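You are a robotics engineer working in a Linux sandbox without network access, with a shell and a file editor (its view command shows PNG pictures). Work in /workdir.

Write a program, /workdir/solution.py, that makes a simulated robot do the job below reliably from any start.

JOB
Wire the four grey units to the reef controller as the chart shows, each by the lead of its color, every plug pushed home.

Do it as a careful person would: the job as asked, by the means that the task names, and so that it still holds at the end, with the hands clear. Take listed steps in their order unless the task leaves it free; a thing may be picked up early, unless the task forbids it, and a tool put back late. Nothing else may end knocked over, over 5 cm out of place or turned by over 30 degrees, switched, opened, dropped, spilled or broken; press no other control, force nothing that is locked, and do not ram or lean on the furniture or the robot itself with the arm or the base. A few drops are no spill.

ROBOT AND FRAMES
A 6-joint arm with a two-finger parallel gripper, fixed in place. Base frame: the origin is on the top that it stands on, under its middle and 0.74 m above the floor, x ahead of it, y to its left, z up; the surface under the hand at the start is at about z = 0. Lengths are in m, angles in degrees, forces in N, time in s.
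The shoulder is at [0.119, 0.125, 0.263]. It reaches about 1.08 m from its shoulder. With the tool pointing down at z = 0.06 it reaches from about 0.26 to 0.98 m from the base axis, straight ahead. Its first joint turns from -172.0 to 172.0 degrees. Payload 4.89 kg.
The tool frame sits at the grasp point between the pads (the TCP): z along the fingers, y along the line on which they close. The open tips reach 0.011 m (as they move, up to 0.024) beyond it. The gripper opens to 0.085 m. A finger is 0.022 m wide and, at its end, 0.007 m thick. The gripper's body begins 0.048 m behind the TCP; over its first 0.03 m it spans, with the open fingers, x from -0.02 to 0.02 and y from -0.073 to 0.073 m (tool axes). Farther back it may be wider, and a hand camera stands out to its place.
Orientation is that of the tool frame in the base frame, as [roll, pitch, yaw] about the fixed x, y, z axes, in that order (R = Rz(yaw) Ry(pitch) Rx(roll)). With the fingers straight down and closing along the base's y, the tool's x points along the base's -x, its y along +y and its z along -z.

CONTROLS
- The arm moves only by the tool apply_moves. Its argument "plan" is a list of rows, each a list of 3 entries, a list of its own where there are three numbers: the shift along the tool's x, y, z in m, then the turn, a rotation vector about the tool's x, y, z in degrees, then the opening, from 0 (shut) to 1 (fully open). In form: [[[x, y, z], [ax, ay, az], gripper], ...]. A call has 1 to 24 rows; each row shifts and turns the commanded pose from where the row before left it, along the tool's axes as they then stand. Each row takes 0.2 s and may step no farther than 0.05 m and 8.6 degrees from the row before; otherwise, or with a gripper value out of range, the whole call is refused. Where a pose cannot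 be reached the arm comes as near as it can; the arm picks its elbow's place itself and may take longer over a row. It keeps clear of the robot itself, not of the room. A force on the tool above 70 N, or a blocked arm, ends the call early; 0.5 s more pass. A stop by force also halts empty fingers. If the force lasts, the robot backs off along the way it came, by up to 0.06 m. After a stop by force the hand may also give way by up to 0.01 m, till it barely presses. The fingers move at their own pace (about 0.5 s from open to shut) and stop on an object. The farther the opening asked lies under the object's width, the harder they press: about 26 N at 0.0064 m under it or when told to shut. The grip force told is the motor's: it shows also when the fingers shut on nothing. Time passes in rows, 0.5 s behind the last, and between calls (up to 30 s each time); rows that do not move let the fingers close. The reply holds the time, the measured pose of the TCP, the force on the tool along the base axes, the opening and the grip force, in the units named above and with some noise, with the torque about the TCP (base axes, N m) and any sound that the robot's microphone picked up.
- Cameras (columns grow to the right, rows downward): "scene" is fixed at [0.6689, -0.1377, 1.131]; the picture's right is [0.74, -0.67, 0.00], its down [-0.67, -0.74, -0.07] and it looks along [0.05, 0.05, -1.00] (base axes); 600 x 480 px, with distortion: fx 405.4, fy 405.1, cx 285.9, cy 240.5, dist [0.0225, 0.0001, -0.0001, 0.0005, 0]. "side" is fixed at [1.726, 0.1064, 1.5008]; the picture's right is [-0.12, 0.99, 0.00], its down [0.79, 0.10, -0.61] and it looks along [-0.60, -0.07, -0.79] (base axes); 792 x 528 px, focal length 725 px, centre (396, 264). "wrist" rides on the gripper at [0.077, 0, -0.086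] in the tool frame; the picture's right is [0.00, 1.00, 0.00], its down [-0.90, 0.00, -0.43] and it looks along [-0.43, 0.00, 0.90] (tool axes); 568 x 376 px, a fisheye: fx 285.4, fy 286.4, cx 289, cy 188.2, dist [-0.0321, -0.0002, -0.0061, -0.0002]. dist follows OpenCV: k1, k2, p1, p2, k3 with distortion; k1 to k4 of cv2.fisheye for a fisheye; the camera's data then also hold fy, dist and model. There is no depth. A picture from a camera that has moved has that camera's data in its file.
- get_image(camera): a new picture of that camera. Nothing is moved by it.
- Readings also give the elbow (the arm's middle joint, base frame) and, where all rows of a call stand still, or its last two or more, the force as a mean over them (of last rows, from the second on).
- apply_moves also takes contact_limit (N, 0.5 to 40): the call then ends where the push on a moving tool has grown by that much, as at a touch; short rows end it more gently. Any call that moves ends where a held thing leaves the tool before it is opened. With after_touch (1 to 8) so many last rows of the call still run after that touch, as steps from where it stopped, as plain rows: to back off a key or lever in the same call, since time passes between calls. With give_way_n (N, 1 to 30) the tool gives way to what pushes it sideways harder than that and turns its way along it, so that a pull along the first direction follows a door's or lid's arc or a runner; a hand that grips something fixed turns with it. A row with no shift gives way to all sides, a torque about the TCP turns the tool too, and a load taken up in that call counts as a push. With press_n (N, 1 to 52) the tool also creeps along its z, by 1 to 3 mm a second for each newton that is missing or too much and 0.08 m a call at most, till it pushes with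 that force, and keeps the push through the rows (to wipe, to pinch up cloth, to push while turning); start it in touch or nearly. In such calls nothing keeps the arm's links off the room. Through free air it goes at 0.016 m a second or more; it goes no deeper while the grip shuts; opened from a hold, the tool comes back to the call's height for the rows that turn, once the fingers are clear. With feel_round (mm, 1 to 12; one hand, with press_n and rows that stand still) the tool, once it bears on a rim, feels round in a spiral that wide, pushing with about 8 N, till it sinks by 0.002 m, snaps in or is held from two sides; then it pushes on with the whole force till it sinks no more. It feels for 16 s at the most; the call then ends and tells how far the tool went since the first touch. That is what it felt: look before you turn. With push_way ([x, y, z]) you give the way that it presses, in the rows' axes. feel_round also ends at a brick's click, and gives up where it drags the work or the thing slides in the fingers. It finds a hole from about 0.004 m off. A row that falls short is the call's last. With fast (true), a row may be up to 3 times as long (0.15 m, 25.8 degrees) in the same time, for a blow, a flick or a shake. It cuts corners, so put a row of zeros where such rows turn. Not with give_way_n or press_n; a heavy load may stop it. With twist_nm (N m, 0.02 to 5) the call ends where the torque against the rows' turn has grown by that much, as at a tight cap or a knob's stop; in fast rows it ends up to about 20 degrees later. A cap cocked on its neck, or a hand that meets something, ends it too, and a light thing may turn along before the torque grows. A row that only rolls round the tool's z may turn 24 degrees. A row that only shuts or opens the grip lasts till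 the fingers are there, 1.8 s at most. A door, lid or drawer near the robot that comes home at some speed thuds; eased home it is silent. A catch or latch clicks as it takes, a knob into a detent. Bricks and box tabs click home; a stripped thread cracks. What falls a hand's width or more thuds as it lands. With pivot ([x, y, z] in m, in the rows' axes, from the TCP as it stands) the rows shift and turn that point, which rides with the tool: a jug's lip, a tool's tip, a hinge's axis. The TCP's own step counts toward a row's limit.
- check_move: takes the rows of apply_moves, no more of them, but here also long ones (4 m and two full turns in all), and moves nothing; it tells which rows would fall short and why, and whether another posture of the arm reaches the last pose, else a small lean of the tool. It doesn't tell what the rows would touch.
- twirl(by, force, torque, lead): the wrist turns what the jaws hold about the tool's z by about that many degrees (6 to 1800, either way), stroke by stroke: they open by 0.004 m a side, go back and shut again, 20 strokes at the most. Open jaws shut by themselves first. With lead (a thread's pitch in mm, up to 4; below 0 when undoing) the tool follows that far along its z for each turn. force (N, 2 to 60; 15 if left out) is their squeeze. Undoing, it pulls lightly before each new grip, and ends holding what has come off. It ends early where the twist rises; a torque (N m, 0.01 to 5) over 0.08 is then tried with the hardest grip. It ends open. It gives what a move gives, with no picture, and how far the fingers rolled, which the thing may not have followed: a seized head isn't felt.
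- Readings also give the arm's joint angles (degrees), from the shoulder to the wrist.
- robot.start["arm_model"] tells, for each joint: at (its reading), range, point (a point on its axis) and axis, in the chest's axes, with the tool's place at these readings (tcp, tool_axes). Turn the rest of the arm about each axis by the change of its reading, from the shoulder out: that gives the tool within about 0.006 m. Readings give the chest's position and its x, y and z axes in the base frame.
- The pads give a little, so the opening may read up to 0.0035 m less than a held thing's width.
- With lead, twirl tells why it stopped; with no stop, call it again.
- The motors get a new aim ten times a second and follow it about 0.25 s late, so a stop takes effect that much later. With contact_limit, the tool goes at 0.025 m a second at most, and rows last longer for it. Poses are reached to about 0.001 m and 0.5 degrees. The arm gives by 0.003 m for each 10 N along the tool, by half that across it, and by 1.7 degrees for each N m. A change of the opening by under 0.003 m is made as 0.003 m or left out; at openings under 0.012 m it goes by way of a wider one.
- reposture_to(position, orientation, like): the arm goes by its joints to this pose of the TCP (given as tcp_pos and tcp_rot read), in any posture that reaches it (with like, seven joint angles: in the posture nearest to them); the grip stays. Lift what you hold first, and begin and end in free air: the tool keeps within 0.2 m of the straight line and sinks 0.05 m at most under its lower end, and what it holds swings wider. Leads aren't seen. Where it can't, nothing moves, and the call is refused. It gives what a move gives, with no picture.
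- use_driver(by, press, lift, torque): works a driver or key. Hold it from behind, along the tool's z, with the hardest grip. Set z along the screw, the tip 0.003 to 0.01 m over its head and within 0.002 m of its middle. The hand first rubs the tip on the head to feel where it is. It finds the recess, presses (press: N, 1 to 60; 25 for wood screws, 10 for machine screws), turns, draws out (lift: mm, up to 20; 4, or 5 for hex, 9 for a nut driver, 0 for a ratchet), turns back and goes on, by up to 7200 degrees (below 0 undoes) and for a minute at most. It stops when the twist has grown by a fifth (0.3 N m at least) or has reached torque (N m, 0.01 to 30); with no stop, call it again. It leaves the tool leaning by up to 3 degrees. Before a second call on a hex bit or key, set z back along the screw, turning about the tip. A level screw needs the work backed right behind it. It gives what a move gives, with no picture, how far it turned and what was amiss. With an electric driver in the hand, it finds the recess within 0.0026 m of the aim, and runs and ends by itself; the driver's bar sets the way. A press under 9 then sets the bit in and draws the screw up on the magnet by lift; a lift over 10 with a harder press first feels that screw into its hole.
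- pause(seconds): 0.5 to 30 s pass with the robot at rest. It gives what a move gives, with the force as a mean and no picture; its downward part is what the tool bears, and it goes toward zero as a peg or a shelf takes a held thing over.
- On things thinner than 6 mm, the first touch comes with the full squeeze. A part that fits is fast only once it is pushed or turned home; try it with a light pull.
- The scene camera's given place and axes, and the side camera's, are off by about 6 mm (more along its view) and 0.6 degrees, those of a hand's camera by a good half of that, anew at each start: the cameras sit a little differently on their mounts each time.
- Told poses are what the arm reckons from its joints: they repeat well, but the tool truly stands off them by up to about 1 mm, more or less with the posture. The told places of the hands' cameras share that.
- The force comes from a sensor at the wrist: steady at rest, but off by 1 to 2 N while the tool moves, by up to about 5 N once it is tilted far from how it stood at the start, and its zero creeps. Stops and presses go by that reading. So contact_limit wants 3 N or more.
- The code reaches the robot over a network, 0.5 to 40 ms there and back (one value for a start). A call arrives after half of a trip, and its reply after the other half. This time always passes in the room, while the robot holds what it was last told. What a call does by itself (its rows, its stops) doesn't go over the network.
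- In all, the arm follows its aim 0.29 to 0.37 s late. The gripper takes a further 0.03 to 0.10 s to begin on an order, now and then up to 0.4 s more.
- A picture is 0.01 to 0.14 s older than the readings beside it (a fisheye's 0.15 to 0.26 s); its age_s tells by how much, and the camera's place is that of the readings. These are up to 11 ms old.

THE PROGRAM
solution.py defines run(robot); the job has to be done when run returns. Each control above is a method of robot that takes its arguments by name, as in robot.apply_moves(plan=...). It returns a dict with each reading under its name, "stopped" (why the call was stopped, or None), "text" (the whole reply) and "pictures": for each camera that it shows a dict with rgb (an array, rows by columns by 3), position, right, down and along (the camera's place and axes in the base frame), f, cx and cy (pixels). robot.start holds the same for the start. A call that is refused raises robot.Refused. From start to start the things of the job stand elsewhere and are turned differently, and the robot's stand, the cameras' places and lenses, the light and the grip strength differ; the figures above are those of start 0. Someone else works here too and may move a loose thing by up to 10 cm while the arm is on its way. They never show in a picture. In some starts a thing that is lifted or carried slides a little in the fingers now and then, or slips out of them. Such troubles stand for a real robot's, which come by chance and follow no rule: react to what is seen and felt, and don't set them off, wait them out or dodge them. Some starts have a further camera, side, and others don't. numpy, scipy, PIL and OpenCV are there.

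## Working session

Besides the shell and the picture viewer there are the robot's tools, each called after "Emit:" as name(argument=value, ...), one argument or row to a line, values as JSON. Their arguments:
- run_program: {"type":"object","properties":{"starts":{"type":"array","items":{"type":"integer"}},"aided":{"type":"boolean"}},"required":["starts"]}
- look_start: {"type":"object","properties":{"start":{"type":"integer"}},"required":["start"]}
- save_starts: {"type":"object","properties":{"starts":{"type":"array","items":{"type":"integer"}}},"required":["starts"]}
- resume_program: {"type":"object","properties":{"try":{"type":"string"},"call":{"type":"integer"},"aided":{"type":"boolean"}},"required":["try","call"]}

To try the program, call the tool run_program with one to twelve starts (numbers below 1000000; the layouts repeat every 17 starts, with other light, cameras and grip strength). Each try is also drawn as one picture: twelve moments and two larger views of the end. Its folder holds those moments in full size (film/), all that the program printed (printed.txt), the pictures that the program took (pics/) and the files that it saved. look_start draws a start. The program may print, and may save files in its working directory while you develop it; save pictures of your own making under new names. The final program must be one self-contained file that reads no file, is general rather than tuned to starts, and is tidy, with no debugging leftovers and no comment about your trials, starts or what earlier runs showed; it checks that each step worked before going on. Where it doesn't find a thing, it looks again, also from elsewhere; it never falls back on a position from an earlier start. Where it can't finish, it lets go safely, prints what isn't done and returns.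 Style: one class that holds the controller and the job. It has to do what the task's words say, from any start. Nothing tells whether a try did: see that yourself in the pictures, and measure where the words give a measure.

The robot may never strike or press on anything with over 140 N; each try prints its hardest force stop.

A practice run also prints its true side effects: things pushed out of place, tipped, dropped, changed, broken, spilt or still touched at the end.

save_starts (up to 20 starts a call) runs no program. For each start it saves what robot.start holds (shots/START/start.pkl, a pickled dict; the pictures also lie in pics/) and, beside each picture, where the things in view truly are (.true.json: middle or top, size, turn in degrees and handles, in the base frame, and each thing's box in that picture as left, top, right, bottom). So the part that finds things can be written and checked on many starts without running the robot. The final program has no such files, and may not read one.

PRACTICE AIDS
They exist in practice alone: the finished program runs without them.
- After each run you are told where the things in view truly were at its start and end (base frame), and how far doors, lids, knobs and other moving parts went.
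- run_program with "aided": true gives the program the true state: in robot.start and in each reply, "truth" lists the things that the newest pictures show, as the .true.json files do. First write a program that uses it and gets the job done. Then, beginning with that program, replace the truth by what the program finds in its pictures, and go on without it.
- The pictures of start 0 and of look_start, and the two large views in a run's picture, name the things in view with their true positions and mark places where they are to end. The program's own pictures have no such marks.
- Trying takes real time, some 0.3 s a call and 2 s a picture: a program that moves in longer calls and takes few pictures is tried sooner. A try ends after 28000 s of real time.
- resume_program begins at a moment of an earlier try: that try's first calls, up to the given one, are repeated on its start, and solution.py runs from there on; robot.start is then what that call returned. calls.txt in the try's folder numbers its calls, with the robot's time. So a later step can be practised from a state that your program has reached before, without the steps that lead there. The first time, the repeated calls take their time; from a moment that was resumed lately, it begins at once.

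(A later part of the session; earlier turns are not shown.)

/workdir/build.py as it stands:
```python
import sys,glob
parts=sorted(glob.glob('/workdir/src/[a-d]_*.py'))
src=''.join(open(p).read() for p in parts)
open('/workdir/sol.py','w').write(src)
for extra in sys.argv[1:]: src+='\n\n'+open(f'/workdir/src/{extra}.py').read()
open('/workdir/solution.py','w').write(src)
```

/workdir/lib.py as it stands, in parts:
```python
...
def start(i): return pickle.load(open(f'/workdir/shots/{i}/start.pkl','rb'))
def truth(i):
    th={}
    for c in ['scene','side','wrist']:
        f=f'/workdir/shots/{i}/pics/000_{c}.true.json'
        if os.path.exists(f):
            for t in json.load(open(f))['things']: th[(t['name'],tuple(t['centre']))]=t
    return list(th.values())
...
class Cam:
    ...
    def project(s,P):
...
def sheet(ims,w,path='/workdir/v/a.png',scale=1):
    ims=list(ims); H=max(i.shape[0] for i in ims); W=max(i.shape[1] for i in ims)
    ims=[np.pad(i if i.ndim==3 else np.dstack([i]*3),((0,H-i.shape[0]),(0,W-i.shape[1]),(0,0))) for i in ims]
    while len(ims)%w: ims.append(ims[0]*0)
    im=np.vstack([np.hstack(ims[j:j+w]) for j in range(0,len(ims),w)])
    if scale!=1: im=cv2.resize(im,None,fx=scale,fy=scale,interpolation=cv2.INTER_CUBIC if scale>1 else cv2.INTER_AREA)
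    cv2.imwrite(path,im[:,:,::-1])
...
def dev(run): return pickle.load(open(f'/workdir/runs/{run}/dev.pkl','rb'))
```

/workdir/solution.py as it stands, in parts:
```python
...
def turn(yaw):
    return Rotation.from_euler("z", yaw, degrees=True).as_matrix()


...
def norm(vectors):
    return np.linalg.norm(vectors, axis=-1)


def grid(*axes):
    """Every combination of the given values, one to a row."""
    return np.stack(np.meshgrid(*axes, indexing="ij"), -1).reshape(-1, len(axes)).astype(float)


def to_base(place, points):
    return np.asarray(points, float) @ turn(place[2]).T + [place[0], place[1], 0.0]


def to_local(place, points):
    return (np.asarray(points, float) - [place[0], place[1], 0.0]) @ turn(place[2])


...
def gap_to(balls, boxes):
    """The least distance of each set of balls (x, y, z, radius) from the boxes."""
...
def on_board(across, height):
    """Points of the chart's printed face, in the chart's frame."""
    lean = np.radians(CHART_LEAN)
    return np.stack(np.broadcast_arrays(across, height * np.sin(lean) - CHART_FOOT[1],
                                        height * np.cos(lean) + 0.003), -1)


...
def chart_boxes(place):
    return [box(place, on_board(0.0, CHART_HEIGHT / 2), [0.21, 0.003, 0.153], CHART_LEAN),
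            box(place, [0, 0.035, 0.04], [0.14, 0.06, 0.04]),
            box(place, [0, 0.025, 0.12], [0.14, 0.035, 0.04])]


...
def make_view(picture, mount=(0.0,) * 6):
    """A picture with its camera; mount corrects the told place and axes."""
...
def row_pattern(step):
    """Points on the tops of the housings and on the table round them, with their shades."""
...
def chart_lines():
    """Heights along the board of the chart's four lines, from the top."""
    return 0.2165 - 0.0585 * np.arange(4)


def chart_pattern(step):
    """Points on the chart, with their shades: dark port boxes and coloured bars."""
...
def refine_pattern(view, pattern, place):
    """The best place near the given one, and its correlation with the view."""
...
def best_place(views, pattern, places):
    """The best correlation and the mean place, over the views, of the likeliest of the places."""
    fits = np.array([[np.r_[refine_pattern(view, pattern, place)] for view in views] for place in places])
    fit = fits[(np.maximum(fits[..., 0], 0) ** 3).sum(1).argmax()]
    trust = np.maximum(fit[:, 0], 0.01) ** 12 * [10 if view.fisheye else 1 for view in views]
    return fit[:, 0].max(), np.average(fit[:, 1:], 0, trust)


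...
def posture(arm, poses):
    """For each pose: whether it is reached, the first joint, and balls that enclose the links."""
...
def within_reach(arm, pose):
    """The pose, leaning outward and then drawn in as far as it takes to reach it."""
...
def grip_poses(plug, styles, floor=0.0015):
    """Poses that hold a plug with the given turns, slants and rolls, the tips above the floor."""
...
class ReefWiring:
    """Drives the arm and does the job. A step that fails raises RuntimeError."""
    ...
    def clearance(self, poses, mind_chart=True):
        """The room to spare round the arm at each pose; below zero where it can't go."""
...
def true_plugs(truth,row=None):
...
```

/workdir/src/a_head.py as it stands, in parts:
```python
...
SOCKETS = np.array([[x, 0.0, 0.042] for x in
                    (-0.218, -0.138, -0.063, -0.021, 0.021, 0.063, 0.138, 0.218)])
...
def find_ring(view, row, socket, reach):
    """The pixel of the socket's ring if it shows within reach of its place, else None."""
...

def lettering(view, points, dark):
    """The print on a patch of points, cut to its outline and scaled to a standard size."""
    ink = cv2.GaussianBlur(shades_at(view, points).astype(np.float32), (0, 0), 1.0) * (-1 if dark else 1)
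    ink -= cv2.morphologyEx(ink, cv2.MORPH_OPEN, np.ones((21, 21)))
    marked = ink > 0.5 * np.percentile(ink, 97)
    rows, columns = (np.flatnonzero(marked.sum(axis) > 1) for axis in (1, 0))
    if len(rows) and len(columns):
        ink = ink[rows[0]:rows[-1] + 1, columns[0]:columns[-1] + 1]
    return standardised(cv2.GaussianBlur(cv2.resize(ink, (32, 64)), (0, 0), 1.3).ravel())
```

Emit:
run_program(
  starts=[0,1,2,3,4,5,6,7,8,10,12,14],
  aided=true,
)

```text
start 0: the program ran to its end; ended at 72 s after 41 calls; force stops 0; side effects: none; picture: runs/010_start0/film.png
truly, at the start (base frame, m): red control lead middle [0.419, -0.316, 0.003]; red plug middle [0.283, -0.267, 0.007], turned 41.0 degrees; red plug middle [0.388, -0.174, 0.007], turned 41.0 degrees; blue control lead middle [0.875, 0.282, 0.003]; blue plug middle [0.783, 0.347, 0.007], turned 41.0 degrees; blue plug middle [0.823, 0.383, 0.007], turned 41.0 degrees; green control lead middle [0.348, -0.186, 0.003]; green plug middle [0.28, -0.098, 0.007], turned 24.0 degrees; green plug middle [0.33, -0.076, 0.007], turned 24.0 degrees; yellow control lead middle [0.984, 0.238, 0.003]; yellow plug middle [0.842, 0.247, 0.007], turned 57.0 degrees; yellow plug middle [0.918, 0.365, 0.007], turned 57.0 degrees; wiring chart middle [0.407, 0.236, 0.133], turned 38.0 degrees
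truly, at the end (base frame, m): red control lead middle [0.419, -0.316, 0.003]; red plug middle [0.283, -0.267, 0.007], turned 41.0 degrees; red plug middle [0.388, -0.174, 0.007], turned 41.0 degrees; blue control lead middle [0.875, 0.282, 0.003]; blue plug middle [0.783, 0.347, 0.007], turned 41.0 degrees; blue plug middle [0.823, 0.383, 0.007], turned 41.0 degrees; green control lead middle [0.348, -0.186, 0.003]; green plug middle [0.28, -0.098, 0.007], turned 24.0 degrees; green plug middle [0.33, -0.076, 0.007], turned 24.0 degrees; yellow control lead middle [0.984, 0.238, 0.003]; yellow plug middle [0.842, 0.247, 0.007], turned 57.0 degrees; yellow plug middle [0.918, 0.365, 0.007], turned 57.0 degrees; wiring chart middle [0.407, 0.236, 0.133], turned 38.0 degrees

start 1: the program ran to its end; ended at 71 s after 44 calls; force stops 0; side effects: none; picture: runs/010_start1/film.png
truly, at the start (base frame, m): red control lead middle [0.261, -0.325, 0.004]; red plug middle [0.134, -0.256, 0.007], turned 31.0 degrees; red plug middle [0.253, -0.183, 0.007], turned 31.0 degrees; blue control lead middle [0.739, 0.282, 0.003]; blue plug middle [0.648, 0.349, 0.007], turned 39.0 degrees; blue plug middle [0.69, 0.384, 0.007], turned 39.0 degrees; green control lead middle [0.363, -0.341, 0.003]; green plug middle [0.26, -0.301, 0.007], turned 55.0 degrees; green plug middle [0.291, -0.257, 0.007], turned 55.0 degrees; yellow control lead middle [0.827, 0.168, 0.003]; yellow plug middle [0.706, 0.244, 0.007], turned 28.0 degrees; yellow plug middle [0.829, 0.311, 0.007], turned 28.0 degrees; wiring chart middle [0.346, 0.081, 0.133], turned 42.0 degrees
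truly, at the end (base frame, m): red control lead middle [0.261, -0.325, 0.004]; red plug middle [0.134, -0.256, 0.007], turned 31.0 degrees; red plug middle [0.253, -0.183, 0.007], turned 31.0 degrees; blue control lead middle [0.739, 0.282, 0.003]; blue plug middle [0.648, 0.349, 0.007], turned 39.0 degrees; blue plug middle [0.69, 0.384, 0.007], turned 39.0 degrees; green control lead middle [0.363, -0.341, 0.003]; green plug middle [0.26, -0.301, 0.007], turned 55.0 degrees; green plug middle [0.291, -0.257, 0.007], turned 55.0 degrees; yellow control lead middle [0.827, 0.168, 0.003]; yellow plug middle [0.706, 0.244, 0.007], turned 28.0 degrees; yellow plug middle [0.829, 0.311, 0.007], turned 28.0 degrees; wiring chart middle [0.346, 0.081, 0.133], turned 42.0 degrees

start 2: the program ran to its end; ended at 68 s after 38 calls; force stops 0; side effects: none; picture: runs/010_start2/film.png
truly, at the start (base frame, m): red control lead middle [0.29, -0.246, 0.005]; red plug middle [0.185, -0.134, 0.007], turned 8.0 degrees; red plug middle [0.324, -0.115, 0.007], turned 8.0 degrees; blue control lead middle [0.802, 0.252, 0.003]; blue plug middle [0.702, 0.306, 0.007], turned 48.0 degrees; blue plug middle [0.738, 0.346, 0.007], turned 48.0 degrees; green control lead middle [0.3, -0.278, 0.003]; green plug middle [0.202, -0.227, 0.007], turned 48.0 degrees; green plug middle [0.238, -0.186, 0.007], turned 48.0 degrees; yellow control lead middle [0.839, 0.208, 0.003]; yellow plug middle [0.699, 0.237, 0.007], turned 49.0 degrees; yellow plug middle [0.791, 0.343, 0.007], turned 49.0 degrees; wiring chart middle [0.39, 0.209, 0.133], turned 28.0 degrees
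truly, at the end (base frame, m): red control lead middle [0.29, -0.246, 0.005]; red plug middle [0.185, -0.134, 0.007], turned 8.0 degrees; red plug middle [0.324, -0.115, 0.007], turned 8.0 degrees; blue control lead middle [0.802, 0.252, 0.003]; blue plug middle [0.702, 0.306, 0.007], turned 48.0 degrees; blue plug middle [0.738, 0.346, 0.007], turned 48.0 degrees; green control lead middle [0.3, -0.278, 0.003]; green plug middle [0.202, -0.227, 0.007], turned 48.0 degrees; green plug middle [0.238, -0.186, 0.007], turned 48.0 degrees; yellow control lead middle [0.839, 0.208, 0.003]; yellow plug middle [0.699, 0.237, 0.007], turned 49.0 degrees; yellow plug middle [0.791, 0.343, 0.007], turned 49.0 degrees; wiring chart middle [0.39, 0.209, 0.133], turned 28.0 degrees

start 3: the program ran to its end; ended at 68 s after 40 calls; force stops 0; side effects: none; picture: runs/010_start3/film.png
truly, at the start (base frame, m): red control lead middle [0.328, -0.302, 0.003]; red plug middle [0.183, -0.281, 0.007], turned 51.0 degrees; red plug middle [0.27, -0.171, 0.007], turned 53.0 degrees; blue control lead middle [0.883, 0.214, 0.005]; blue plug middle [0.764, 0.225, 0.007], turned 76.0 degrees; blue plug middle [0.792, 0.268, 0.007], turned 80.0 degrees; green control lead middle [0.287, -0.199, 0.004]; green plug middle [0.191, -0.148, 0.007], turned 49.0 degrees; green plug middle [0.222, -0.109, 0.007], turned 47.0 degrees; yellow control lead middle [0.804, 0.246, 0.003]; yellow plug middle [0.662, 0.261, 0.007], turned 55.0 degrees; yellow plug middle [0.742, 0.375, 0.007], turned 55.0 degrees; wiring chart middle [0.338, 0.28, 0.133], turned 62.0 degrees
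truly, at the end (base frame, m): red control lead middle [0.328, -0.302, 0.003]; red plug middle [0.183, -0.281, 0.007], turned 51.0 degrees; red plug middle [0.27, -0.171, 0.007], turned 53.0 degrees; blue control lead middle [0.883, 0.214, 0.005]; blue plug middle [0.764, 0.225, 0.007], turned 76.0 degrees; blue plug middle [0.792, 0.268, 0.007], turned 80.0 degrees; green control lead middle [0.287, -0.199, 0.004]; green plug middle [0.191, -0.148, 0.007], turned 49.0 degrees; green plug middle [0.222, -0.109, 0.007], turned 47.0 degrees; yellow control lead middle [0.804, 0.246, 0.003]; yellow plug middle [0.662, 0.261, 0.007], turned 55.0 degrees; yellow plug middle [0.742, 0.375, 0.007], turned 55.0 degrees; wiring chart middle [0.338, 0.28, 0.133], turned 62.0 degrees

start 4: the program ran to its end; ended at 97 s after 58 calls; force stops 0; side effects: none; picture: runs/010_start4/film.png
truly, at the start (base frame, m): red control lead middle [0.423, -0.738, 0.003]; red plug middle [0.286, -0.783, 0.007], turned 79.0 degrees; red plug middle [0.312, -0.645, 0.007], turned 79.0 degrees; blue control lead middle [0.327, 0.018, 0.003]; blue plug middle [0.241, -0.056, 0.007], turned 117.0 degrees; blue plug middle [0.217, -0.008, 0.007], turned 117.0 degrees; green control lead middle [0.299, -0.663, 0.003]; green plug middle [0.211, -0.646, 0.007], turned 92.0 degrees; green plug middle [0.209, -0.592, 0.007], turned 92.0 degrees; yellow control lead middle [0.558, 0.091, 0.003]; yellow plug middle [0.472, -0.024, 0.007], turned 114.0 degrees; yellow plug middle [0.416, 0.105, 0.007], turned 114.0 degrees; wiring chart middle [0.206, -0.334, 0.133], turned 78.0 degrees
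truly, at the end (base frame, m): red control lead middle [0.423, -0.738, 0.003]; red plug middle [0.286, -0.783, 0.007], turned 79.0 degrees; red plug middle [0.312, -0.645, 0.007], turned 79.0 degrees; blue control lead middle [0.327, 0.018, 0.003]; blue plug middle [0.241, -0.056, 0.007], turned 117.0 degrees; blue plug middle [0.217, -0.008, 0.007], turned 117.0 degrees; green control lead middle [0.299, -0.663, 0.003]; green plug middle [0.211, -0.646, 0.007], turned 92.0 degrees; green plug middle [0.209, -0.592, 0.007], turned 92.0 degrees; yellow control lead middle [0.558, 0.091, 0.003]; yellow plug middle [0.472, -0.024, 0.007], turned 114.0 degrees; yellow plug middle [0.416, 0.105, 0.007], turned 114.0 degrees; wiring chart middle [0.206, -0.334, 0.133], turned 78.0 degrees

start 5: the program ran to its end; ended at 69 s after 41 calls; force stops 0; side effects: none; picture: runs/010_start5/film.png
truly, at the start (base frame, m): red control lead middle [0.423, -0.249, 0.003]; red plug middle [0.278, -0.254, 0.007], turned 63.0 degrees; red plug middle [0.342, -0.129, 0.007], turned 63.0 degrees; blue control lead middle [0.836, 0.348, 0.003]; blue plug middle [0.722, 0.347, 0.007], turned 77.0 degrees; blue plug middle [0.735, 0.4, 0.007], turned 77.0 degrees; green control lead middle [0.316, -0.116, 0.003]; green plug middle [0.268, -0.066, 0.007], turned 75.0 degrees; green plug middle [0.282, -0.014, 0.007], turned 75.0 degrees; yellow control lead middle [0.93, 0.269, 0.003]; yellow plug middle [0.789, 0.29, 0.007], turned 52.0 degrees; yellow plug middle [0.875, 0.401, 0.007], turned 52.0 degrees; wiring chart middle [0.375, 0.256, 0.133], turned 40.0 degrees
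truly, at the end (base frame, m): red control lead middle [0.423, -0.249, 0.003]; red plug middle [0.278, -0.254, 0.007], turned 63.0 degrees; red plug middle [0.342, -0.129, 0.007], turned 63.0 degrees; blue control lead middle [0.836, 0.348, 0.003]; blue plug middle [0.722, 0.347, 0.007], turned 77.0 degrees; blue plug middle [0.735, 0.4, 0.007], turned 77.0 degrees; green control lead middle [0.316, -0.116, 0.003]; green plug middle [0.268, -0.066, 0.007], turned 75.0 degrees; green plug middle [0.282, -0.014, 0.007], turned 75.0 degrees; yellow control lead middle [0.93, 0.269, 0.003]; yellow plug middle [0.789, 0.29, 0.007], turned 52.0 degrees; yellow plug middle [0.875, 0.401, 0.007], turned 52.0 degrees; wiring chart middle [0.375, 0.256, 0.133], turned 40.0 degrees

start 6: the program ran to its end; ended at 101 s after 59 calls; force stops 0; side effects: none; picture: runs/010_start6/film.png
truly, at the start (base frame, m): red control lead middle [0.922, -0.164, 0.003]; red plug middle [0.84, -0.283, 0.007], turned 116.0 degrees; red plug middle [0.778, -0.158, 0.007], turned 116.0 degrees; blue control lead middle [0.315, 0.346, 0.003]; blue plug middle [0.254, 0.251, 0.007], turned 134.0 degrees; blue plug middle [0.217, 0.29, 0.007], turned 134.0 degrees; green control lead middle [0.837, -0.242, 0.003]; green plug middle [0.752, -0.315, 0.007], turned 114.0 degrees; green plug middle [0.73, -0.266, 0.007], turned 114.0 degrees; yellow control lead middle [0.342, 0.326, 0.003]; yellow plug middle [0.26, 0.205, 0.007], turned 114.0 degrees; yellow plug middle [0.205, 0.333, 0.007], turned 113.0 degrees
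truly, at the end (base frame, m): red control lead middle [0.922, -0.164, 0.003]; red plug middle [0.84, -0.283, 0.007], turned 116.0 degrees; red plug middle [0.778, -0.158, 0.007], turned 116.0 degrees; blue control lead middle [0.315, 0.346, 0.003]; blue plug middle [0.254, 0.251, 0.007], turned 134.0 degrees; blue plug middle [0.217, 0.29, 0.007], turned 134.0 degrees; green control lead middle [0.837, -0.242, 0.003]; green plug middle [0.752, -0.315, 0.007], turned 114.0 degrees; green plug middle [0.73, -0.266, 0.007], turned 114.0 degrees; yellow control lead middle [0.342, 0.326, 0.003]; yellow plug middle [0.26, 0.205, 0.007], turned 114.0 degrees; yellow plug middle [0.205, 0.333, 0.007], turned 113.0 degrees

start 7: the program ran to its end; ended at 94 s after 57 calls; force stops 0; side effects: none; picture: runs/010_start7/film.png
truly, at the start (base frame, m): red control lead middle [0.538, -0.77, 0.003]; red plug middle [0.413, -0.843, 0.007], turned 91.0 degrees; red plug middle [0.41, -0.703, 0.007], turned 91.0 degrees; blue control lead middle [0.449, 0.009, 0.003]; blue plug middle [0.336, 0.02, 0.007], turned 71.0 degrees; blue plug middle [0.354, 0.071, 0.007], turned 71.0 degrees; green control lead middle [0.313, -0.712, 0.003]; green plug middle [0.205, -0.684, 0.007], turned 61.0 degrees; green plug middle [0.232, -0.637, 0.007], turned 61.0 degrees; yellow control lead middle [0.572, 0.021, 0.003]; yellow plug middle [0.443, -0.041, 0.007], turned 87.0 degrees; yellow plug middle [0.452, 0.098, 0.007], turned 87.0 degrees; wiring chart middle [0.178, -0.375, 0.133], turned 97.0 degrees
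truly, at the end (base frame, m): red control lead middle [0.538, -0.77, 0.003]; red plug middle [0.413, -0.843, 0.007], turned 91.0 degrees; red plug middle [0.41, -0.703, 0.007], turned 91.0 degrees; blue control lead middle [0.449, 0.009, 0.003]; blue plug middle [0.336, 0.02, 0.007], turned 71.0 degrees; blue plug middle [0.354, 0.071, 0.007], turned 71.0 degrees; green control lead middle [0.313, -0.712, 0.003]; green plug middle [0.205, -0.684, 0.007], turned 61.0 degrees; green plug middle [0.232, -0.637, 0.007], turned 61.0 degrees; yellow control lead middle [0.572, 0.021, 0.003]; yellow plug middle [0.443, -0.041, 0.007], turned 87.0 degrees; yellow plug middle [0.452, 0.098, 0.007], turned 87.0 degrees; wiring chart middle [0.178, -0.375, 0.133], turned 97.0 degrees

start 8: the program ran to its end; ended at 93 s after 57 calls; force stops 0; side effects: none; picture: runs/010_start8/film.png
truly, at the start (base frame, m): red control lead middle [0.887, 0.51, 0.003]; red plug middle [0.965, 0.387, 0.007], turned -176.0 degrees; red plug middle [0.825, 0.378, 0.007], turned -176.0 degrees; blue control lead middle [0.128, 0.279, 0.003]; blue plug middle [0.216, 0.207, 0.007], turned -143.0 degrees; blue plug middle [0.173, 0.175, 0.007], turned -143.0 degrees; green control lead middle [0.842, 0.268, 0.003]; green plug middle [0.922, 0.192, 0.007], turned -148.0 degrees; green plug middle [0.876, 0.163, 0.007], turned -148.0 degrees; yellow control lead middle [0.143, 0.541, 0.003]; yellow plug middle [0.222, 0.422, 0.007], turned -176.0 degrees; yellow plug middle [0.082, 0.412, 0.007], turned -176.0 degrees; wiring chart middle [0.543, 0.102, 0.133], turned 173.0 degrees
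truly, at the end (base frame, m): red control lead middle [0.887, 0.51, 0.003]; red plug middle [0.965, 0.387, 0.007], turned -176.0 degrees; red plug middle [0.825, 0.378, 0.007], turned -176.0 degrees; blue control lead middle [0.128, 0.279, 0.003]; blue plug middle [0.216, 0.207, 0.007], turned -143.0 degrees; blue plug middle [0.173, 0.175, 0.007], turned -143.0 degrees; green control lead middle [0.842, 0.268, 0.003]; green plug middle [0.922, 0.192, 0.007], turned -148.0 degrees; green plug middle [0.876, 0.163, 0.007], turned -148.0 degrees; yellow control lead middle [0.143, 0.541, 0.003]; yellow plug middle [0.222, 0.422, 0.007], turned -176.0 degrees; yellow plug middle [0.082, 0.412, 0.007], turned -176.0 degrees

start 10: the program ran to its end; ended at 99 s after 59 calls; force stops 0; side effects: none; picture: runs/010_start10/film.png
truly, at the start (base frame, m): red control lead middle [0.459, -0.745, 0.004]; red plug middle [0.32, -0.788, 0.007], turned 79.0 degrees; red plug middle [0.349, -0.651, 0.007], turned 77.0 degrees; blue control lead middle [0.497, -0.001, 0.004]; blue plug middle [0.387, 0.025, 0.007], turned 62.0 degrees; blue plug middle [0.412, 0.074, 0.007], turned 62.0 degrees; green control lead middle [0.392, -0.691, 0.003]; green plug middle [0.292, -0.741, 0.007], turned 103.0 degrees; green plug middle [0.281, -0.688, 0.007], turned 103.0 degrees; yellow control lead middle [0.429, 0.026, 0.003]; yellow plug middle [0.294, -0.02, 0.007], turned 80.0 degrees; yellow plug middle [0.318, 0.118, 0.007], turned 80.0 degrees; wiring chart middle [0.163, -0.442, 0.133], turned 94.0 degrees
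truly, at the end (base frame, m): red control lead middle [0.459, -0.745, 0.004]; red plug middle [0.32, -0.788, 0.007], turned 79.0 degrees; red plug middle [0.349, -0.651, 0.007], turned 77.0 degrees; blue control lead middle [0.497, -0.001, 0.004]; blue plug middle [0.387, 0.025, 0.007], turned 62.0 degrees; blue plug middle [0.412, 0.074, 0.007], turned 62.0 degrees; green control lead middle [0.392, -0.691, 0.003]; green plug middle [0.292, -0.741, 0.007], turned 103.0 degrees; green plug middle [0.281, -0.688, 0.007], turned 103.0 degrees; yellow control lead middle [0.429, 0.026, 0.003]; yellow plug middle [0.294, -0.02, 0.007], turned 80.0 degrees; yellow plug middle [0.318, 0.118, 0.007], turned 80.0 degrees; wiring chart middle [0.163, -0.442, 0.133], turned 94.0 degrees

start 12: the program ran to its end; ended at 79 s after 47 calls; force stops 0; side effects: none; picture: runs/010_start12/film.png
truly, at the start (base frame, m): red control lead middle [0.385, -0.149, 0.052]; red plug middle [0.269, -0.197, 0.007], turned 75.0 degrees; red plug middle [0.306, -0.062, 0.007], turned 75.0 degrees; blue control lead middle [0.93, 0.195, 0.003]; blue plug middle [0.817, 0.196, 0.007], turned 76.0 degrees; blue plug middle [0.83, 0.248, 0.007], turned 75.0 degrees; green control lead middle [0.346, -0.376, 0.003]; green plug middle [0.268, -0.298, 0.007], turned 31.0 degrees; green plug middle [0.314, -0.27, 0.007], turned 31.0 degrees; yellow control lead middle [0.852, 0.205, 0.004]; yellow plug middle [0.711, 0.231, 0.007], turned 50.0 degrees; yellow plug middle [0.801, 0.338, 0.007], turned 50.0 degrees; wiring chart middle [0.419, 0.22, 0.133], turned 49.0 degrees
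truly, at the end (base frame, m): red control lead middle [0.385, -0.149, 0.052]; red plug middle [0.269, -0.197, 0.007], turned 75.0 degrees; red plug middle [0.306, -0.062, 0.007], turned 75.0 degrees; blue control lead middle [0.93, 0.195, 0.003]; blue plug middle [0.817, 0.196, 0.007], turned 76.0 degrees; blue plug middle [0.83, 0.248, 0.007], turned 75.0 degrees; green control lead middle [0.346, -0.376, 0.003]; green plug middle [0.268, -0.298, 0.007], turned 31.0 degrees; green plug middle [0.314, -0.27, 0.007], turned 31.0 degrees; yellow control lead middle [0.852, 0.205, 0.004]; yellow plug middle [0.711, 0.231, 0.007], turned 50.0 degrees; yellow plug middle [0.801, 0.338, 0.007], turned 50.0 degrees; wiring chart middle [0.419, 0.22, 0.133], turned 49.0 degrees

start 14: the program ran to its end; ended at 67 s after 40 calls; force stops 0; side effects: none; picture: runs/010_start14/film.png
truly, at the start (base frame, m): red control lead middle [0.287, -0.303, 0.003]; red plug middle [0.145, -0.273, 0.007], turned 49.0 degrees; red plug middle [0.236, -0.167, 0.007], turned 49.0 degrees; blue control lead middle [0.782, 0.17, 0.005]; blue plug middle [0.741, 0.275, 0.007], turned 9.0 degrees; blue plug middle [0.791, 0.282, 0.007], turned 10.0 degrees; green control lead middle [0.309, -0.107, 0.003]; green plug middle [0.2, -0.102, 0.007], turned 73.0 degrees; green plug middle [0.215, -0.051, 0.007], turned 73.0 degrees; yellow control lead middle [0.831, 0.239, 0.002]; yellow plug middle [0.688, 0.244, 0.007], turned 57.0 degrees; yellow plug middle [0.762, 0.364, 0.007], turned 58.0 degrees; wiring chart middle [0.345, 0.229, 0.133], turned 56.0 degrees
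truly, at the end (base frame, m): red control lead middle [0.287, -0.303, 0.003]; red plug middle [0.145, -0.273, 0.007], turned 49.0 degrees; red plug middle [0.236, -0.167, 0.007], turned 49.0 degrees; blue control lead middle [0.782, 0.17, 0.005]; blue plug middle [0.741, 0.275, 0.007], turned 9.0 degrees; blue plug middle [0.791, 0.282, 0.007], turned 10.0 degrees; green control lead middle [0.309, -0.107, 0.003]; green plug middle [0.2, -0.102, 0.007], turned 73.0 degrees; green plug middle [0.215, -0.051, 0.007], turned 73.0 degrees; yellow control lead middle [0.831, 0.239, 0.002]; yellow plug middle [0.688, 0.244, 0.007], turned 57.0 degrees; yellow plug middle [0.762, 0.364, 0.007], turned 58.0 degrees; wiring chart middle [0.345, 0.229, 0.133], turned 56.0 degrees
```

```bash
cd /workdir; grep -E 'find_bench:|no clear' runs/010_start*/log.txt | cut -c10-170; cat runs/010*/printed.txt | head; python -c "
import lib
ims=[]
for r in ['010_start6','010_start3']:
    P=lib.dev(r)['pics']; ims+=[p['p']['rgb'] for p in P[3:15]]
lib.sheet(ims,4,scale=0.7)"
```

```text
start0/log.txt:  14.8 find_bench: 0.9023 [ 0.6425  0.0065 45.1582] 0.7678 [ 0.4075  0.2384 38.1054]
start0/log.txt:  45.8 run: ([-0.4, 0.1, 0], [0, 0, 0.45]) the arm finds no clear way
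start1/log.txt:  13.7 find_bench: 0.9058 [ 0.5731 -0.0674 44.8723] 0.7669 [ 0.3475  0.0884 42.3447]
start10/log.txt:  17.1 find_bench: 0.8959 [ 0.4483 -0.3395 90.2412] 0.7533 [ 0.1568 -0.4377 94.4456]
start12/log.txt:  14.5 find_bench: 0.8753 [ 0.5721 -0.0644 45.0276] 0.7715 [ 0.4192  0.2237 48.8568]
start12/log.txt:  44.2 run: ([-0.4, 0.1, 0], [0, 0, 0.45]) the arm finds no clear way
start14/log.txt:  14.4 find_bench: 0.915 [ 0.5747 -0.0662 45.1592] 0.762 [ 0.3469  0.2313 56.8432]
start14/log.txt:  44.4 run: ([-0.4, 0.1, 0], [0, 0, 0.45]) the arm finds no clear way
start14/log.txt:  55.6 run: red the arm finds no clear way
start2/log.txt:  14.0 find_bench: 0.8939 [ 0.572  -0.0703 45.433 ] 0.7496 [ 0.3944  0.2114 28.4626]
start2/log.txt:  40.7 run: ([-0.17, 0, 0.045], [0, -0.15, 0.17]) the arm finds no clear way
start2/log.txt:  40.7 run: ([-0.4, 0.1, 0], [0, 0, 0.45]) the arm finds no clear way
start2/log.txt:  60.7 run: green the arm finds no clear way
start2/log.txt:  60.7 run: green the arm finds no clear way
start3/log.txt:  14.9 find_bench: 0.8896 [ 0.535  -0.0308 44.7672] 0.7582 [ 0.3397  0.2855 61.7803]
start3/log.txt:  44.0 run: ([-0.4, 0.1, 0], [0, 0, 0.45]) the arm finds no clear way
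start3/log.txt:  56.3 run: red the arm finds no clear way
start4/log.txt:  18.1 find_bench: 0.8865 [ 0.4528 -0.3395 89.9435] 0.7419 [ 0.2054 -0.3333 78.473 ]
start5/log.txt:  13.9 find_bench: 0.9069 [ 0.6445  0.0057 44.7493] 0.7499 [ 0.3767  0.2578 39.9182]
start5/log.txt:  43.5 run: ([-0.4, 0.1, 0], [0, 0, 0.45]) the arm finds no clear way
start5/log.txt:  57.6 run: red the arm finds no clear way
start6/log.txt:  14.3 find_bench: 0.8982 [  0.5595   0.0778 135.0576] 0.7753 [  0.3908  -0.266  114.3432]
start7/log.txt:  15.5 find_bench: 0.9022 [ 0.4521 -0.3398 90.1837] 0.7528 [ 0.1744 -0.3732 96.5187]
start8/log.txt:  15.3 find_bench: 0.9082 [  0.536    0.4472 180.4819] 0.7716 [  0.5357   0.1058 173.2033]
```

View /workdir/v/a.png

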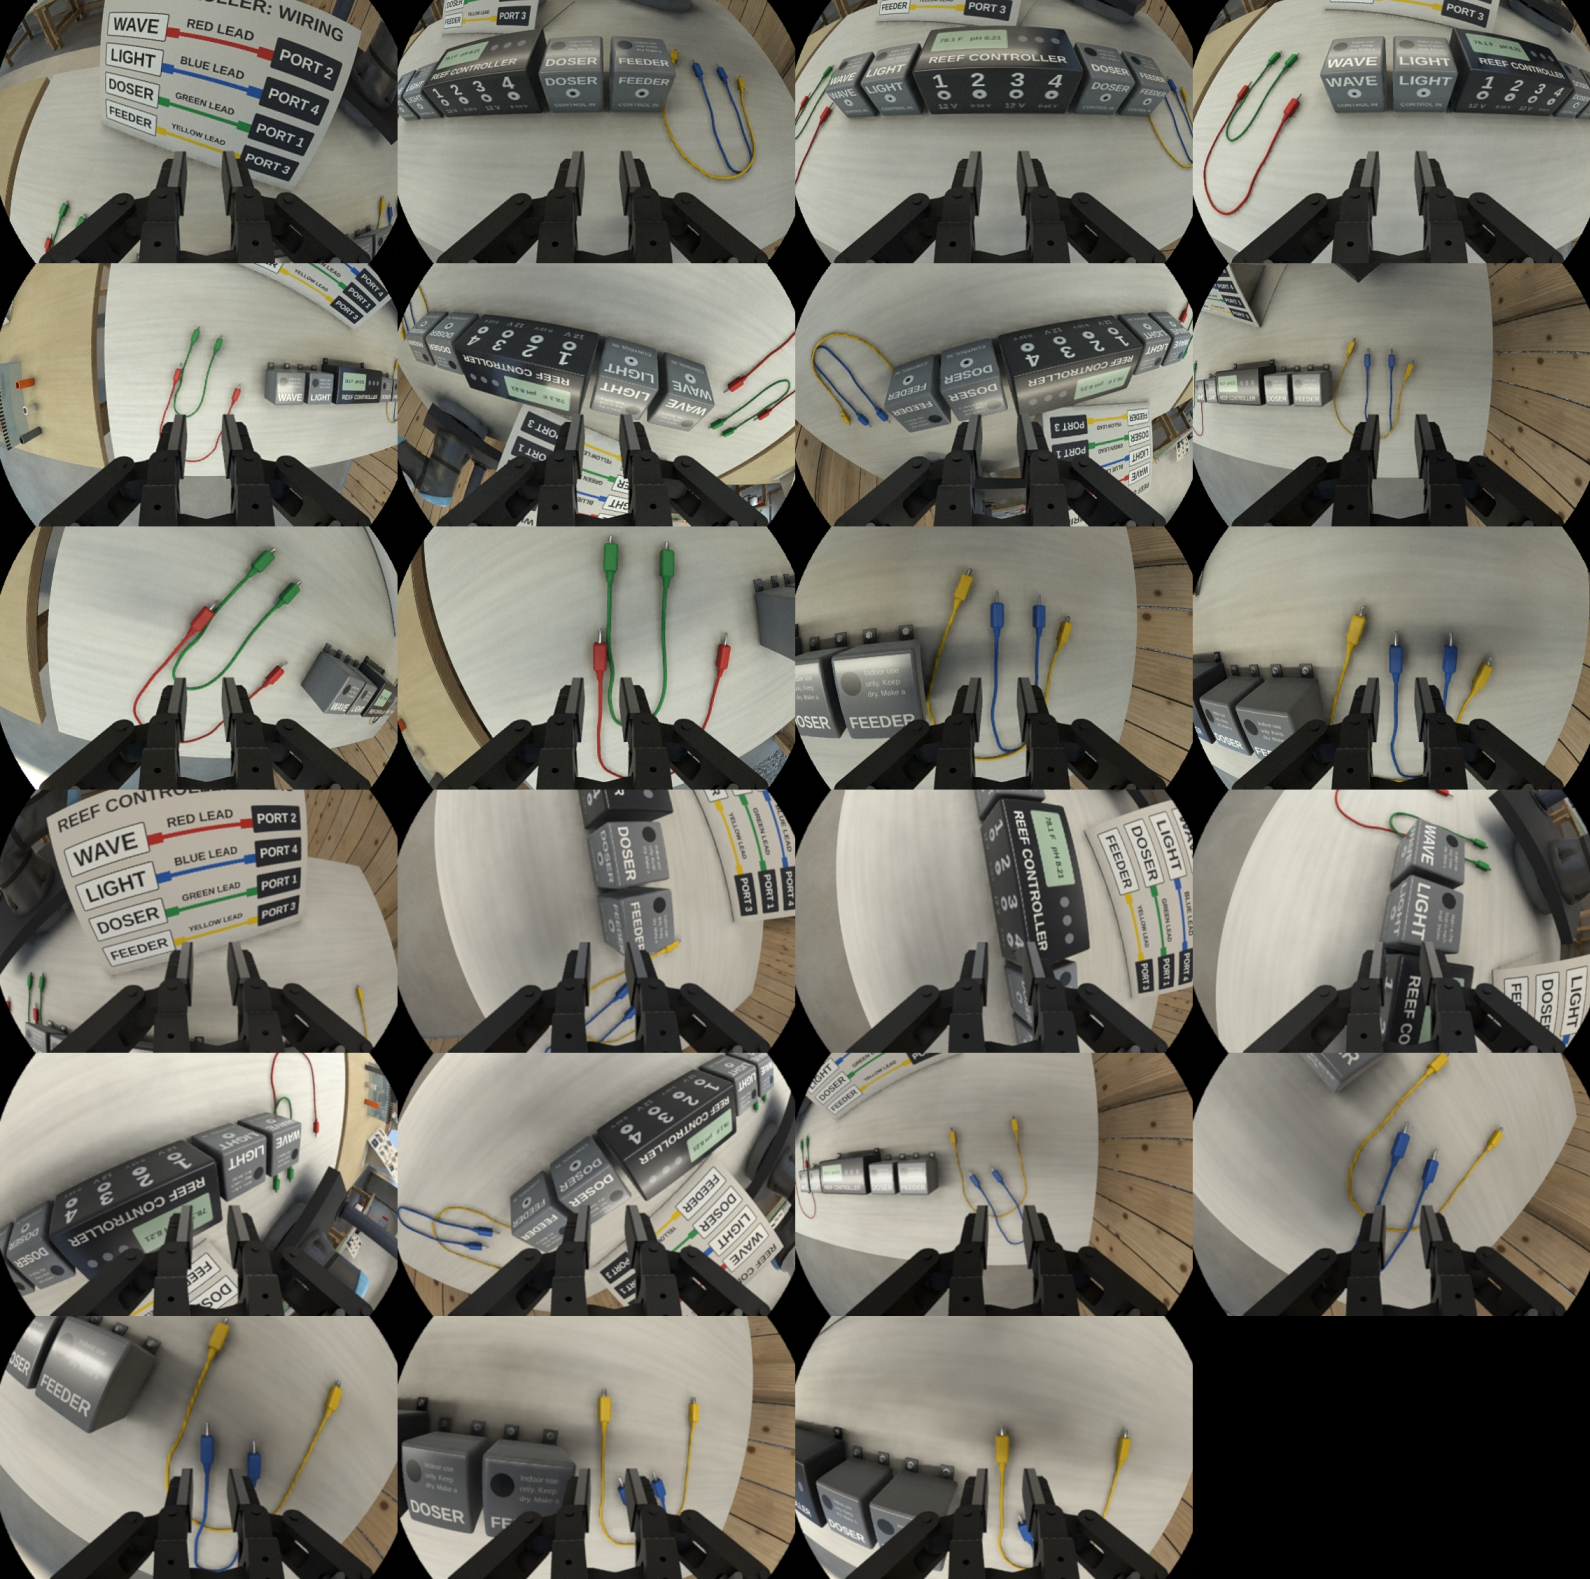

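```bash
cd /workdir && cat > t11.py <<'E'
from solution import *
import lib,os
R=pickle.load(open('rows.pkl','rb')); 
for i in lib.IDS:
    if os.path.exists(f'runs/010_start{i}'): R[i]=lib.dev(f'010_start{i}')['row']
    else:
        s=lib.start(i); R[i]=best_place([make_view(p) for p in s['pictures'].values()],row_pattern(0.004),[R[i]])[1]
pickle.dump(R,open('rows2.pkl','wb'))
class Rb: pass
for i in lib.IDS:
    r=Rb(); r.start=lib.start(i); j=ReefWiring(r); j.row=R[i]; T=lib.truth(i)
    ch=[t for t in T if 'chart' in t['name']]; j.chart=np.r_[ch[0]['centre'][:2],ch[0]['yaw']] if ch else lib.dev(f'010_start{i}')['chart']
    st=grid([0,-6,6,-12,12],[8,14,20,26,32,38,2,-8,-18,-28],[0,-6,6,-12,12]); cost=norm((st-[0,8,0])/[8,20,8])+3*(st[:,1]<0); st=st[np.argsort(cost)]
    out=[]
    for c,q in true_plugs(T):
        g=grip_poses(q,st); a=j.clearance(g)>0.002; b=j.clearance(g,False)>0.002
        f=lambda m:'X' if not m.any() else '.' if m[0] else ','.join('%d'%v for v in st[m.argmax()])
        out.append(f"{c[0]}:{f(a)}"+('' if f(a)==f(b) else '/'+f(b)))
    print(i,R[i].round(3),' '.join(out))
E
python t11.py
```

```text
0 [ 0.643  0.007 45.158] r:. r:X/0,8,-6 b:. b:. g:0,20,-12/0,20,0 g:-12,-18,12/0,14,0 y:0,2,6/0,14,0 y:0,-18,-6/0,2,-6
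1 [ 0.573 -0.067 44.872] r:X/0,14,0 r:X/. b:. b:. g:X/. g:X/. y:. y:.
2 [ 0.572 -0.07  45.433] r:X r:-6,20,-6/. b:. b:. g:. g:. y:. y:.
3 [ 0.535 -0.031 44.767] r:. r:0,2,-12/6,2,-6 b:. b:. g:-6,20,0/0,20,0 g:-6,20,-12/0,20,-6 y:. y:.
4 [ 0.453 -0.34  89.943] r:0,8,6/. r:. b:0,38,0/0,26,0 b:0,32,0 g:0,26,0/. g:X/. y:. y:.
5 [ 0.644  0.006 44.749] r:. r:X/. b:. b:. g:X/0,20,0 g:X/0,20,0 y:0,2,0 y:0,-28,-6/0,2,0
6 [  0.559   0.078 135.058] r:. r:. b:. b:. g:. g:. y:. y:.
7 [ 0.452 -0.34  90.184] r:0,8,6/0,2,0 r:. b:. b:. g:0,14,-6/. g:0,32,0/. y:0,14,6 y:.
8 [  0.536   0.447 180.482] r:-12,-28,12/0,-18,12 r:0,2,-12 b:0,14,-6 b:-6,26,-6 g:. g:0,20,-6/. y:0,14,0 y:.
9 [ 0.609 -0.032 45.028] r:. r:0,8,-12 b:. b:. g:0,14,0 g:. y:. y:0,2,0/.
10 [ 0.448 -0.339 90.241] r:. r:. b:. b:. g:0,20,0/. g:0,20,0/. y:0,14,0 y:.
11 [ 0.567 -0.061 44.861] r:X/. r:X/. b:. b:. g:X/. g:X/. y:. y:.
12 [ 0.572 -0.064 45.028] r:X/. r:0,20,0/0,14,0 b:. b:. g:-6,2,-12/. g:X/. y:. y:.
14 [ 0.575 -0.066 45.159] r:. r:X/0,14,0 b:. b:. g:X/0,26,-6 g:X/0,32,0 y:. y:.
15 [ 0.567  0.076 44.583] r:. r:. b:. b:. g:6,38,6 g:0,32,0 y:. y:.
16 [ 0.568 -0.067 45.149] r:X/. r:X/-6,38,0 b:. b:. g:X/. g:X/. y:0,8,6 y:.
```

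```bash
cd /workdir && cat > t12.py <<'E'
from solution import *
import lib,os
R=pickle.load(open('rows2.pkl','rb')); 
class Rb: pass
for i in lib.IDS:
    r=Rb(); r.start=lib.start(i); j=ReefWiring(r); j.row=R[i]; T=lib.truth(i)
    ch=[t for t in T if 'chart' in t['name']]; j.chart=np.r_[ch[0]['centre'][:2],ch[0]['yaw']] if ch else lib.dev(f'010_start{i}')['chart']
    res=[]
    for xs in ([-0.138,0.218],[-0.218,0.218],[-0.48,0.48]):
        pts=to_base(j.row,grid(np.linspace(*xs,25),[-0.02] if xs[0]>-0.3 else [-0.02,0.1],[0.15])); poses=np.array([within_reach(j.arm,np.r_[p,j.row[2]+90,8,0]) for p in pts])
        P=posture(j.arm,poses); B=P.inner
        off=grid(np.arange(-0.3,0.31,0.01),np.arange(-0.1,0.11,0.02),[0,-10,10]); off=off[np.argsort(norm(off/[1,0.5,150]))]
        ymax=lambda pl:to_local(j.row,to_base(pl,grid([-0.21,0.21],[-0.0965,0.0965],[0])))[:,1]
        g0=gap_to(B,chart_boxes(j.chart)).min()
        for o in off:
            pl=j.chart+np.r_[(turn(j.row[2])@np.r_[o[:2],0])[:2],o[2]]; y=ymax(pl)
            if y.min()>0.12 and y.max()<=max(0.46,ymax(j.chart).max())+1e-6 and gap_to(B,chart_boxes(pl)).min()>0.03: break
        res.append(f'{g0:.3f} {o.round(2)}')
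    j.chart=pl
    st=grid([0,-6,6,-12,12],[8,14,20,26,32,38,2,-8,-18,-28],[0,-6,6,-12,12]); cost=norm((st-[0,8,0])/[8,20,8])+3*(st[:,1]<0); st=st[np.argsort(cost)]
    out=[]
    for c,q in true_plugs(T):
        g=grip_poses(q,st); a=j.clearance(g)>0.002; b=j.clearance(g,False)>0.002
        f=lambda m:'X' if not m.any() else '.' if m[0] else ','.join('%d'%v for v in st[m.argmax()])
        out.append(f"{c[0]}:{f(a)}"+('' if f(a)==f(b) else '/'+f(b)))
    print(i,res,y.max().round(2),' '.join(out))
E
python t12.py
```

```text
0 ['0.004 [0.03 0.   0.  ]', '0.001 [0.03 0.   0.  ]', '0.001 [ 0.04 -0.02 10.  ]'] 0.42 r:. r:0,8,-6 b:. b:. g:0,20,0 g:0,14,0 y:0,14,0 y:0,2,-12/0,2,-6
1 ['0.020 [ 0.   -0.02  0.  ]', '0.005 [ 0.   -0.02 10.  ]', '-0.064 [ 0.17 -0.02  0.  ]'] 0.35 r:0,14,0 r:. b:X/. b:0,20,0/. g:. g:. y:X/. y:.
2 ['-0.016 [0.05 0.   0.  ]', '-0.016 [0.05 0.   0.  ]', '-0.016 [0.06 0.   0.  ]'] 0.48 r:X r:. b:0,20,0/. b:. g:. g:. y:. y:.
3 ['-0.025 [0.07 0.   0.  ]', '-0.029 [0.07 0.   0.  ]', '-0.029 [0.07 0.   0.  ]'] 0.51 r:. r:6,2,-6 b:. b:. g:0,20,0 g:0,20,-6 y:. y:.
4 ['0.108 [0.   0.02 0.  ]', '0.093 [0.   0.02 0.  ]', '0.014 [-0.02  0.02  0.  ]'] 0.4 r:. r:. b:0,32,0/0,26,0 b:0,32,0 g:0,26,0/. g:X/. y:. y:.
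5 ['-0.008 [0.04 0.   0.  ]', '-0.008 [0.04 0.   0.  ]', '-0.008 [0.09 0.   0.  ]'] 0.48 r:. r:. b:. b:. g:0,20,0 g:0,20,0 y:0,2,0 y:0,2,-6/0,2,0
6 ['0.174 [0. 0. 0.]', '0.171 [0. 0. 0.]', '0.111 [0. 0. 0.]'] 0.53 r:. r:. b:. b:. g:. g:. y:. y:.
7 ['0.137 [0. 0. 0.]', '0.135 [0. 0. 0.]', '0.100 [0. 0. 0.]'] 0.4 r:0,8,6/0,2,0 r:. b:. b:. g:0,14,-6/. g:0,32,0/. y:0,14,6 y:.
8 ['0.216 [0. 0. 0.]', '0.182 [0. 0. 0.]', '0.087 [0. 0. 0.]'] 0.47 r:-12,-28,12/0,-18,12 r:0,2,-12 b:0,14,-6 b:-6,26,-6 g:. g:0,20,-6/. y:0,14,0 y:.
9 ['0.057 [0. 0. 0.]', '0.057 [0. 0. 0.]', '0.033 [0. 0. 0.]'] 0.45 r:. r:0,8,-12 b:. b:. g:0,14,0 g:. y:. y:0,2,0/.
10 ['0.201 [0. 0. 0.]', '0.198 [0. 0. 0.]', '0.130 [0. 0. 0.]'] 0.4 r:. r:. b:. b:. g:0,20,0/. g:0,20,0/. y:0,14,0 y:.
11 ['0.037 [0. 0. 0.]', '0.008 [ 0.02 -0.02  0.  ]', '-0.027 [0.07 0.   0.  ]'] 0.44 r:. r:. b:. b:. g:. g:. y:. y:.
12 ['0.011 [0.03 0.   0.  ]', '-0.004 [0.04 0.   0.  ]', '-0.005 [0.04 0.   0.  ]'] 0.42 r:. r:0,14,0 b:. b:. g:. g:. y:. y:.
14 ['-0.025 [ 0.09 -0.02  0.  ]', '-0.049 [ 0.09 -0.02  0.  ]', '-0.057 [ 0.09 -0.02  0.  ]'] 0.49 r:. r:0,14,0 b:. b:. g:0,26,-6 g:0,32,0 y:. y:.
15 ['0.058 [0. 0. 0.]', '0.036 [0. 0. 0.]', '0.033 [0. 0. 0.]'] 0.45 r:. r:. b:. b:. g:6,38,6 g:0,32,0 y:. y:.
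16 ['0.036 [0. 0. 0.]', '0.006 [ 0.03 -0.02  0.  ]', '-0.060 [ 0.11 -0.02  0.  ]'] 0.4 r:. r:-6,38,0 b:X/. b:. g:. g:. y:0,8,6 y:.
```

```bash
cd /workdir && python - <<'E'
s=open('/workdir/src/a_head.py').read()
s=s.replace('''def lettering(''','''def fit_rings(pictures, row):
    """The camera's mount and the row's place that fit the sockets' rings, and each ring's misfit."""
    guess = np.r_[np.zeros(6), row]
    for reach in (0.014, 0.004):
        seen = [(picture, socket, find_ring(make_view(picture, guess[:6]), guess[6:], socket, reach))
                for picture, socket in product(pictures, SOCKETS)]
        seen = [sighting for sighting in seen if sighting[2] is not None]

        def misfit(values):
            errors = [project(make_view(picture, values[:6]), to_base(values[6:], socket)) - pixel
                      for picture, socket, pixel in seen]
            return np.r_[values[:3] / 0.012, values[3:6] / 0.025, np.ravel(errors)]

        guess = least_squares(misfit, guess, x_scale=[1] * 8 + [200], loss="soft_l1", f_scale=0.5).x
    return guess[:6], guess[6:], norm(misfit(guess)[6:].reshape(-1, 2))


def lettering(''')
open('/workdir/src/a_head.py','w').write(s)
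E
python build.py dev x2; cat > t13.py <<'E'
from solution import *
import lib,os
out={}
for i in [0,1,2,3,4,5,6,7,8,10,12,14]:
    D=lib.dev(f'010_start{i}'); t=time.time()
    P=[p['p'] for p in D['pics'][4:] if 'plug' not in p and p['pose'][2]<0.25]
    m,row,e=fit_rings(P,D['row']); out[i]=(m,row)
    print(i,len(P),len(e),np.median(e).round(2),(e>1).sum(),(m*1000).round(1),row.round(4),(row-D['row']).round(4),round(time.time()-t,1))
pickle.dump(out,open('cal10.pkl','wb'))
E
python t13.py
```

```text
0 5 24 0.07 0 [ 1.5  0.7 -1.4  3.3 -1.   2.8] [ 0.6439  0.007  45.0344] [ 0.0013  0.0004 -0.1238] 1.1
1 5 32 0.11 0 [ 0.4 -1.2  4.2  5.7  2.   1.5] [ 0.5728 -0.0635 44.9448] [-0.0003  0.0039  0.0726] 1.2
2 4 17 0.11 0 [ 1.4  1.   8.8 -3.1  2.2  2. ] [ 0.5727 -0.0636 45.0531] [ 0.0007  0.0067 -0.3799] 0.8
3 5 23 0.13 0 [-5.5 -0.2 -0.7 -1.2  3.9 -1. ] [ 0.5376 -0.0281 44.9709] [0.0026 0.0027 0.2036] 1.0
4 5 38 0.18 0 [-0.4 -0.6 -3.4  6.5  1.   5.8] [ 0.4502 -0.3402 89.9501] [-0.0025 -0.0007  0.0066] 1.0
5 5 20 0.16 0 [ 3.  -0.1 -2.8 -2.2  5.3 -2.6] [ 0.6438  0.0068 45.0084] [-0.0007  0.0011  0.2591] 1.0
6 5 36 0.12 0 [-0.7  1.2  0.6  2.5  0.8  1.7] [  0.559    0.0773 134.9772] [-0.0005 -0.0005 -0.0804] 1.0
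7 5 36 0.18 0 [-1.7  1.   0.5 -1.2 -1.5  3.7] [ 0.4496 -0.3397 89.9483] [-0.0026  0.     -0.2354] 1.0
8 5 36 0.16 0 [ 0.6  1.  -0.6  5.5  9.   3.1] [  0.5376   0.4512 180.0207] [ 0.0015  0.004  -0.4612] 1.1
10 5 36 0.16 0 [ 2.  -2.   5.7  0.7 -2.5  5.3] [ 0.4494 -0.3403 90.0121] [ 0.0011 -0.0008 -0.2291] 1.1
12 5 34 0.06 0 [-2.6  2.1 -2.5 -1.4  1.6 -0.4] [ 0.573  -0.0636 44.9958] [ 0.0008  0.0008 -0.0318] 1.1
14 5 20 0.12 0 [ 1.2 -0.4 -1.5 -2.5 -1.9  5.6] [ 0.5738 -0.0641 44.9927] [-0.0009  0.0021 -0.1666] 1.0
```

```bash
cd /workdir && cat > t14.py <<'E'
from solution import *
import lib,os
C=pickle.load(open('cal10.pkl','rb')); ims=[]
def samp(v,P):
    px=project(v,P).astype(np.float32); return cv2.remap(v.rgb,px[...,0],px[...,1],cv2.INTER_LINEAR)
for i in [0,1,2,3,4,5,6,7,8,10,12,14]:
    D=lib.dev(f'010_start{i}'); m,row=C[i]; v=make_view(D['pics'][3]['p'],m)
    sc,ch=refine_pattern(v,chart_pattern(0.004),D['chart']); T=[t for t in D['pics'][3]['truth'] if 'chart' in t['name']][0]
    print(i,round(sc,2),to_local(ch,T['centre']).round(4),round(ch[2]-T['yaw'],1))
    if i in(1,3,8):
        h,a=np.meshgrid(np.arange(0.26,0,-0.001),np.arange(-0.21,0.21,0.001),indexing='ij'); im=samp(v,on_board(a,h))
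        for l in chart_lines():
            for x0,x1 in((-0.183,-0.079),(0.166,0.186)): cv2.rectangle(im,(int(210+x0*1000),int(260-l*1000-15)),(int(210+x1*1000),int(260-l*1000+15)),(255,0,255))
        fr=[]
        for p in [p for p in D['pics'][4:] if 'plug' not in p and p['pose'][2]<0.25]:
            z,x=np.meshgrid(np.arange(0.082,0.045,-0.0007),np.arange(-0.26,0.26,0.0006),indexing='ij'); fr.append(samp(make_view(p['p'],m),to_base(row,np.stack([x,x*0+0.0025,z],-1))))
        fr=np.vstack(fr); ims.append(np.hstack([np.pad(im,((0,len(fr)-len(im)),(0,0),(0,0))),fr]))
lib.sheet(ims,1,scale=1.2)
E
python t14.py
```

```text
0 0.76 [-0.0025 -0.0024  0.133 ] -0.1
1 0.74 [-0.0047 -0.0029  0.133 ] 0.1
2 0.73 [-0.0041 -0.0005  0.133 ] 0.5
3 0.74 [-0.0042 -0.0038  0.133 ] -0.5
4 0.75 [-0.0035 -0.0013  0.133 ] 0.2
5 0.74 [-0.0044 -0.0026  0.133 ] 0.4
6 0.75 [-0.0031 -0.0021  0.133 ] 0.1
7 0.74 [-0.0021 -0.0024  0.133 ] -0.7
8 0.76 [-0.004  -0.0028  0.133 ] -0.0
10 0.77 [-0.0026 -0.0041  0.133 ] -0.1
12 0.74 [-0.0029 -0.0023  0.133 ] -0.1
14 0.76 [-0.0024 -0.0006  0.133 ] 0.3
```

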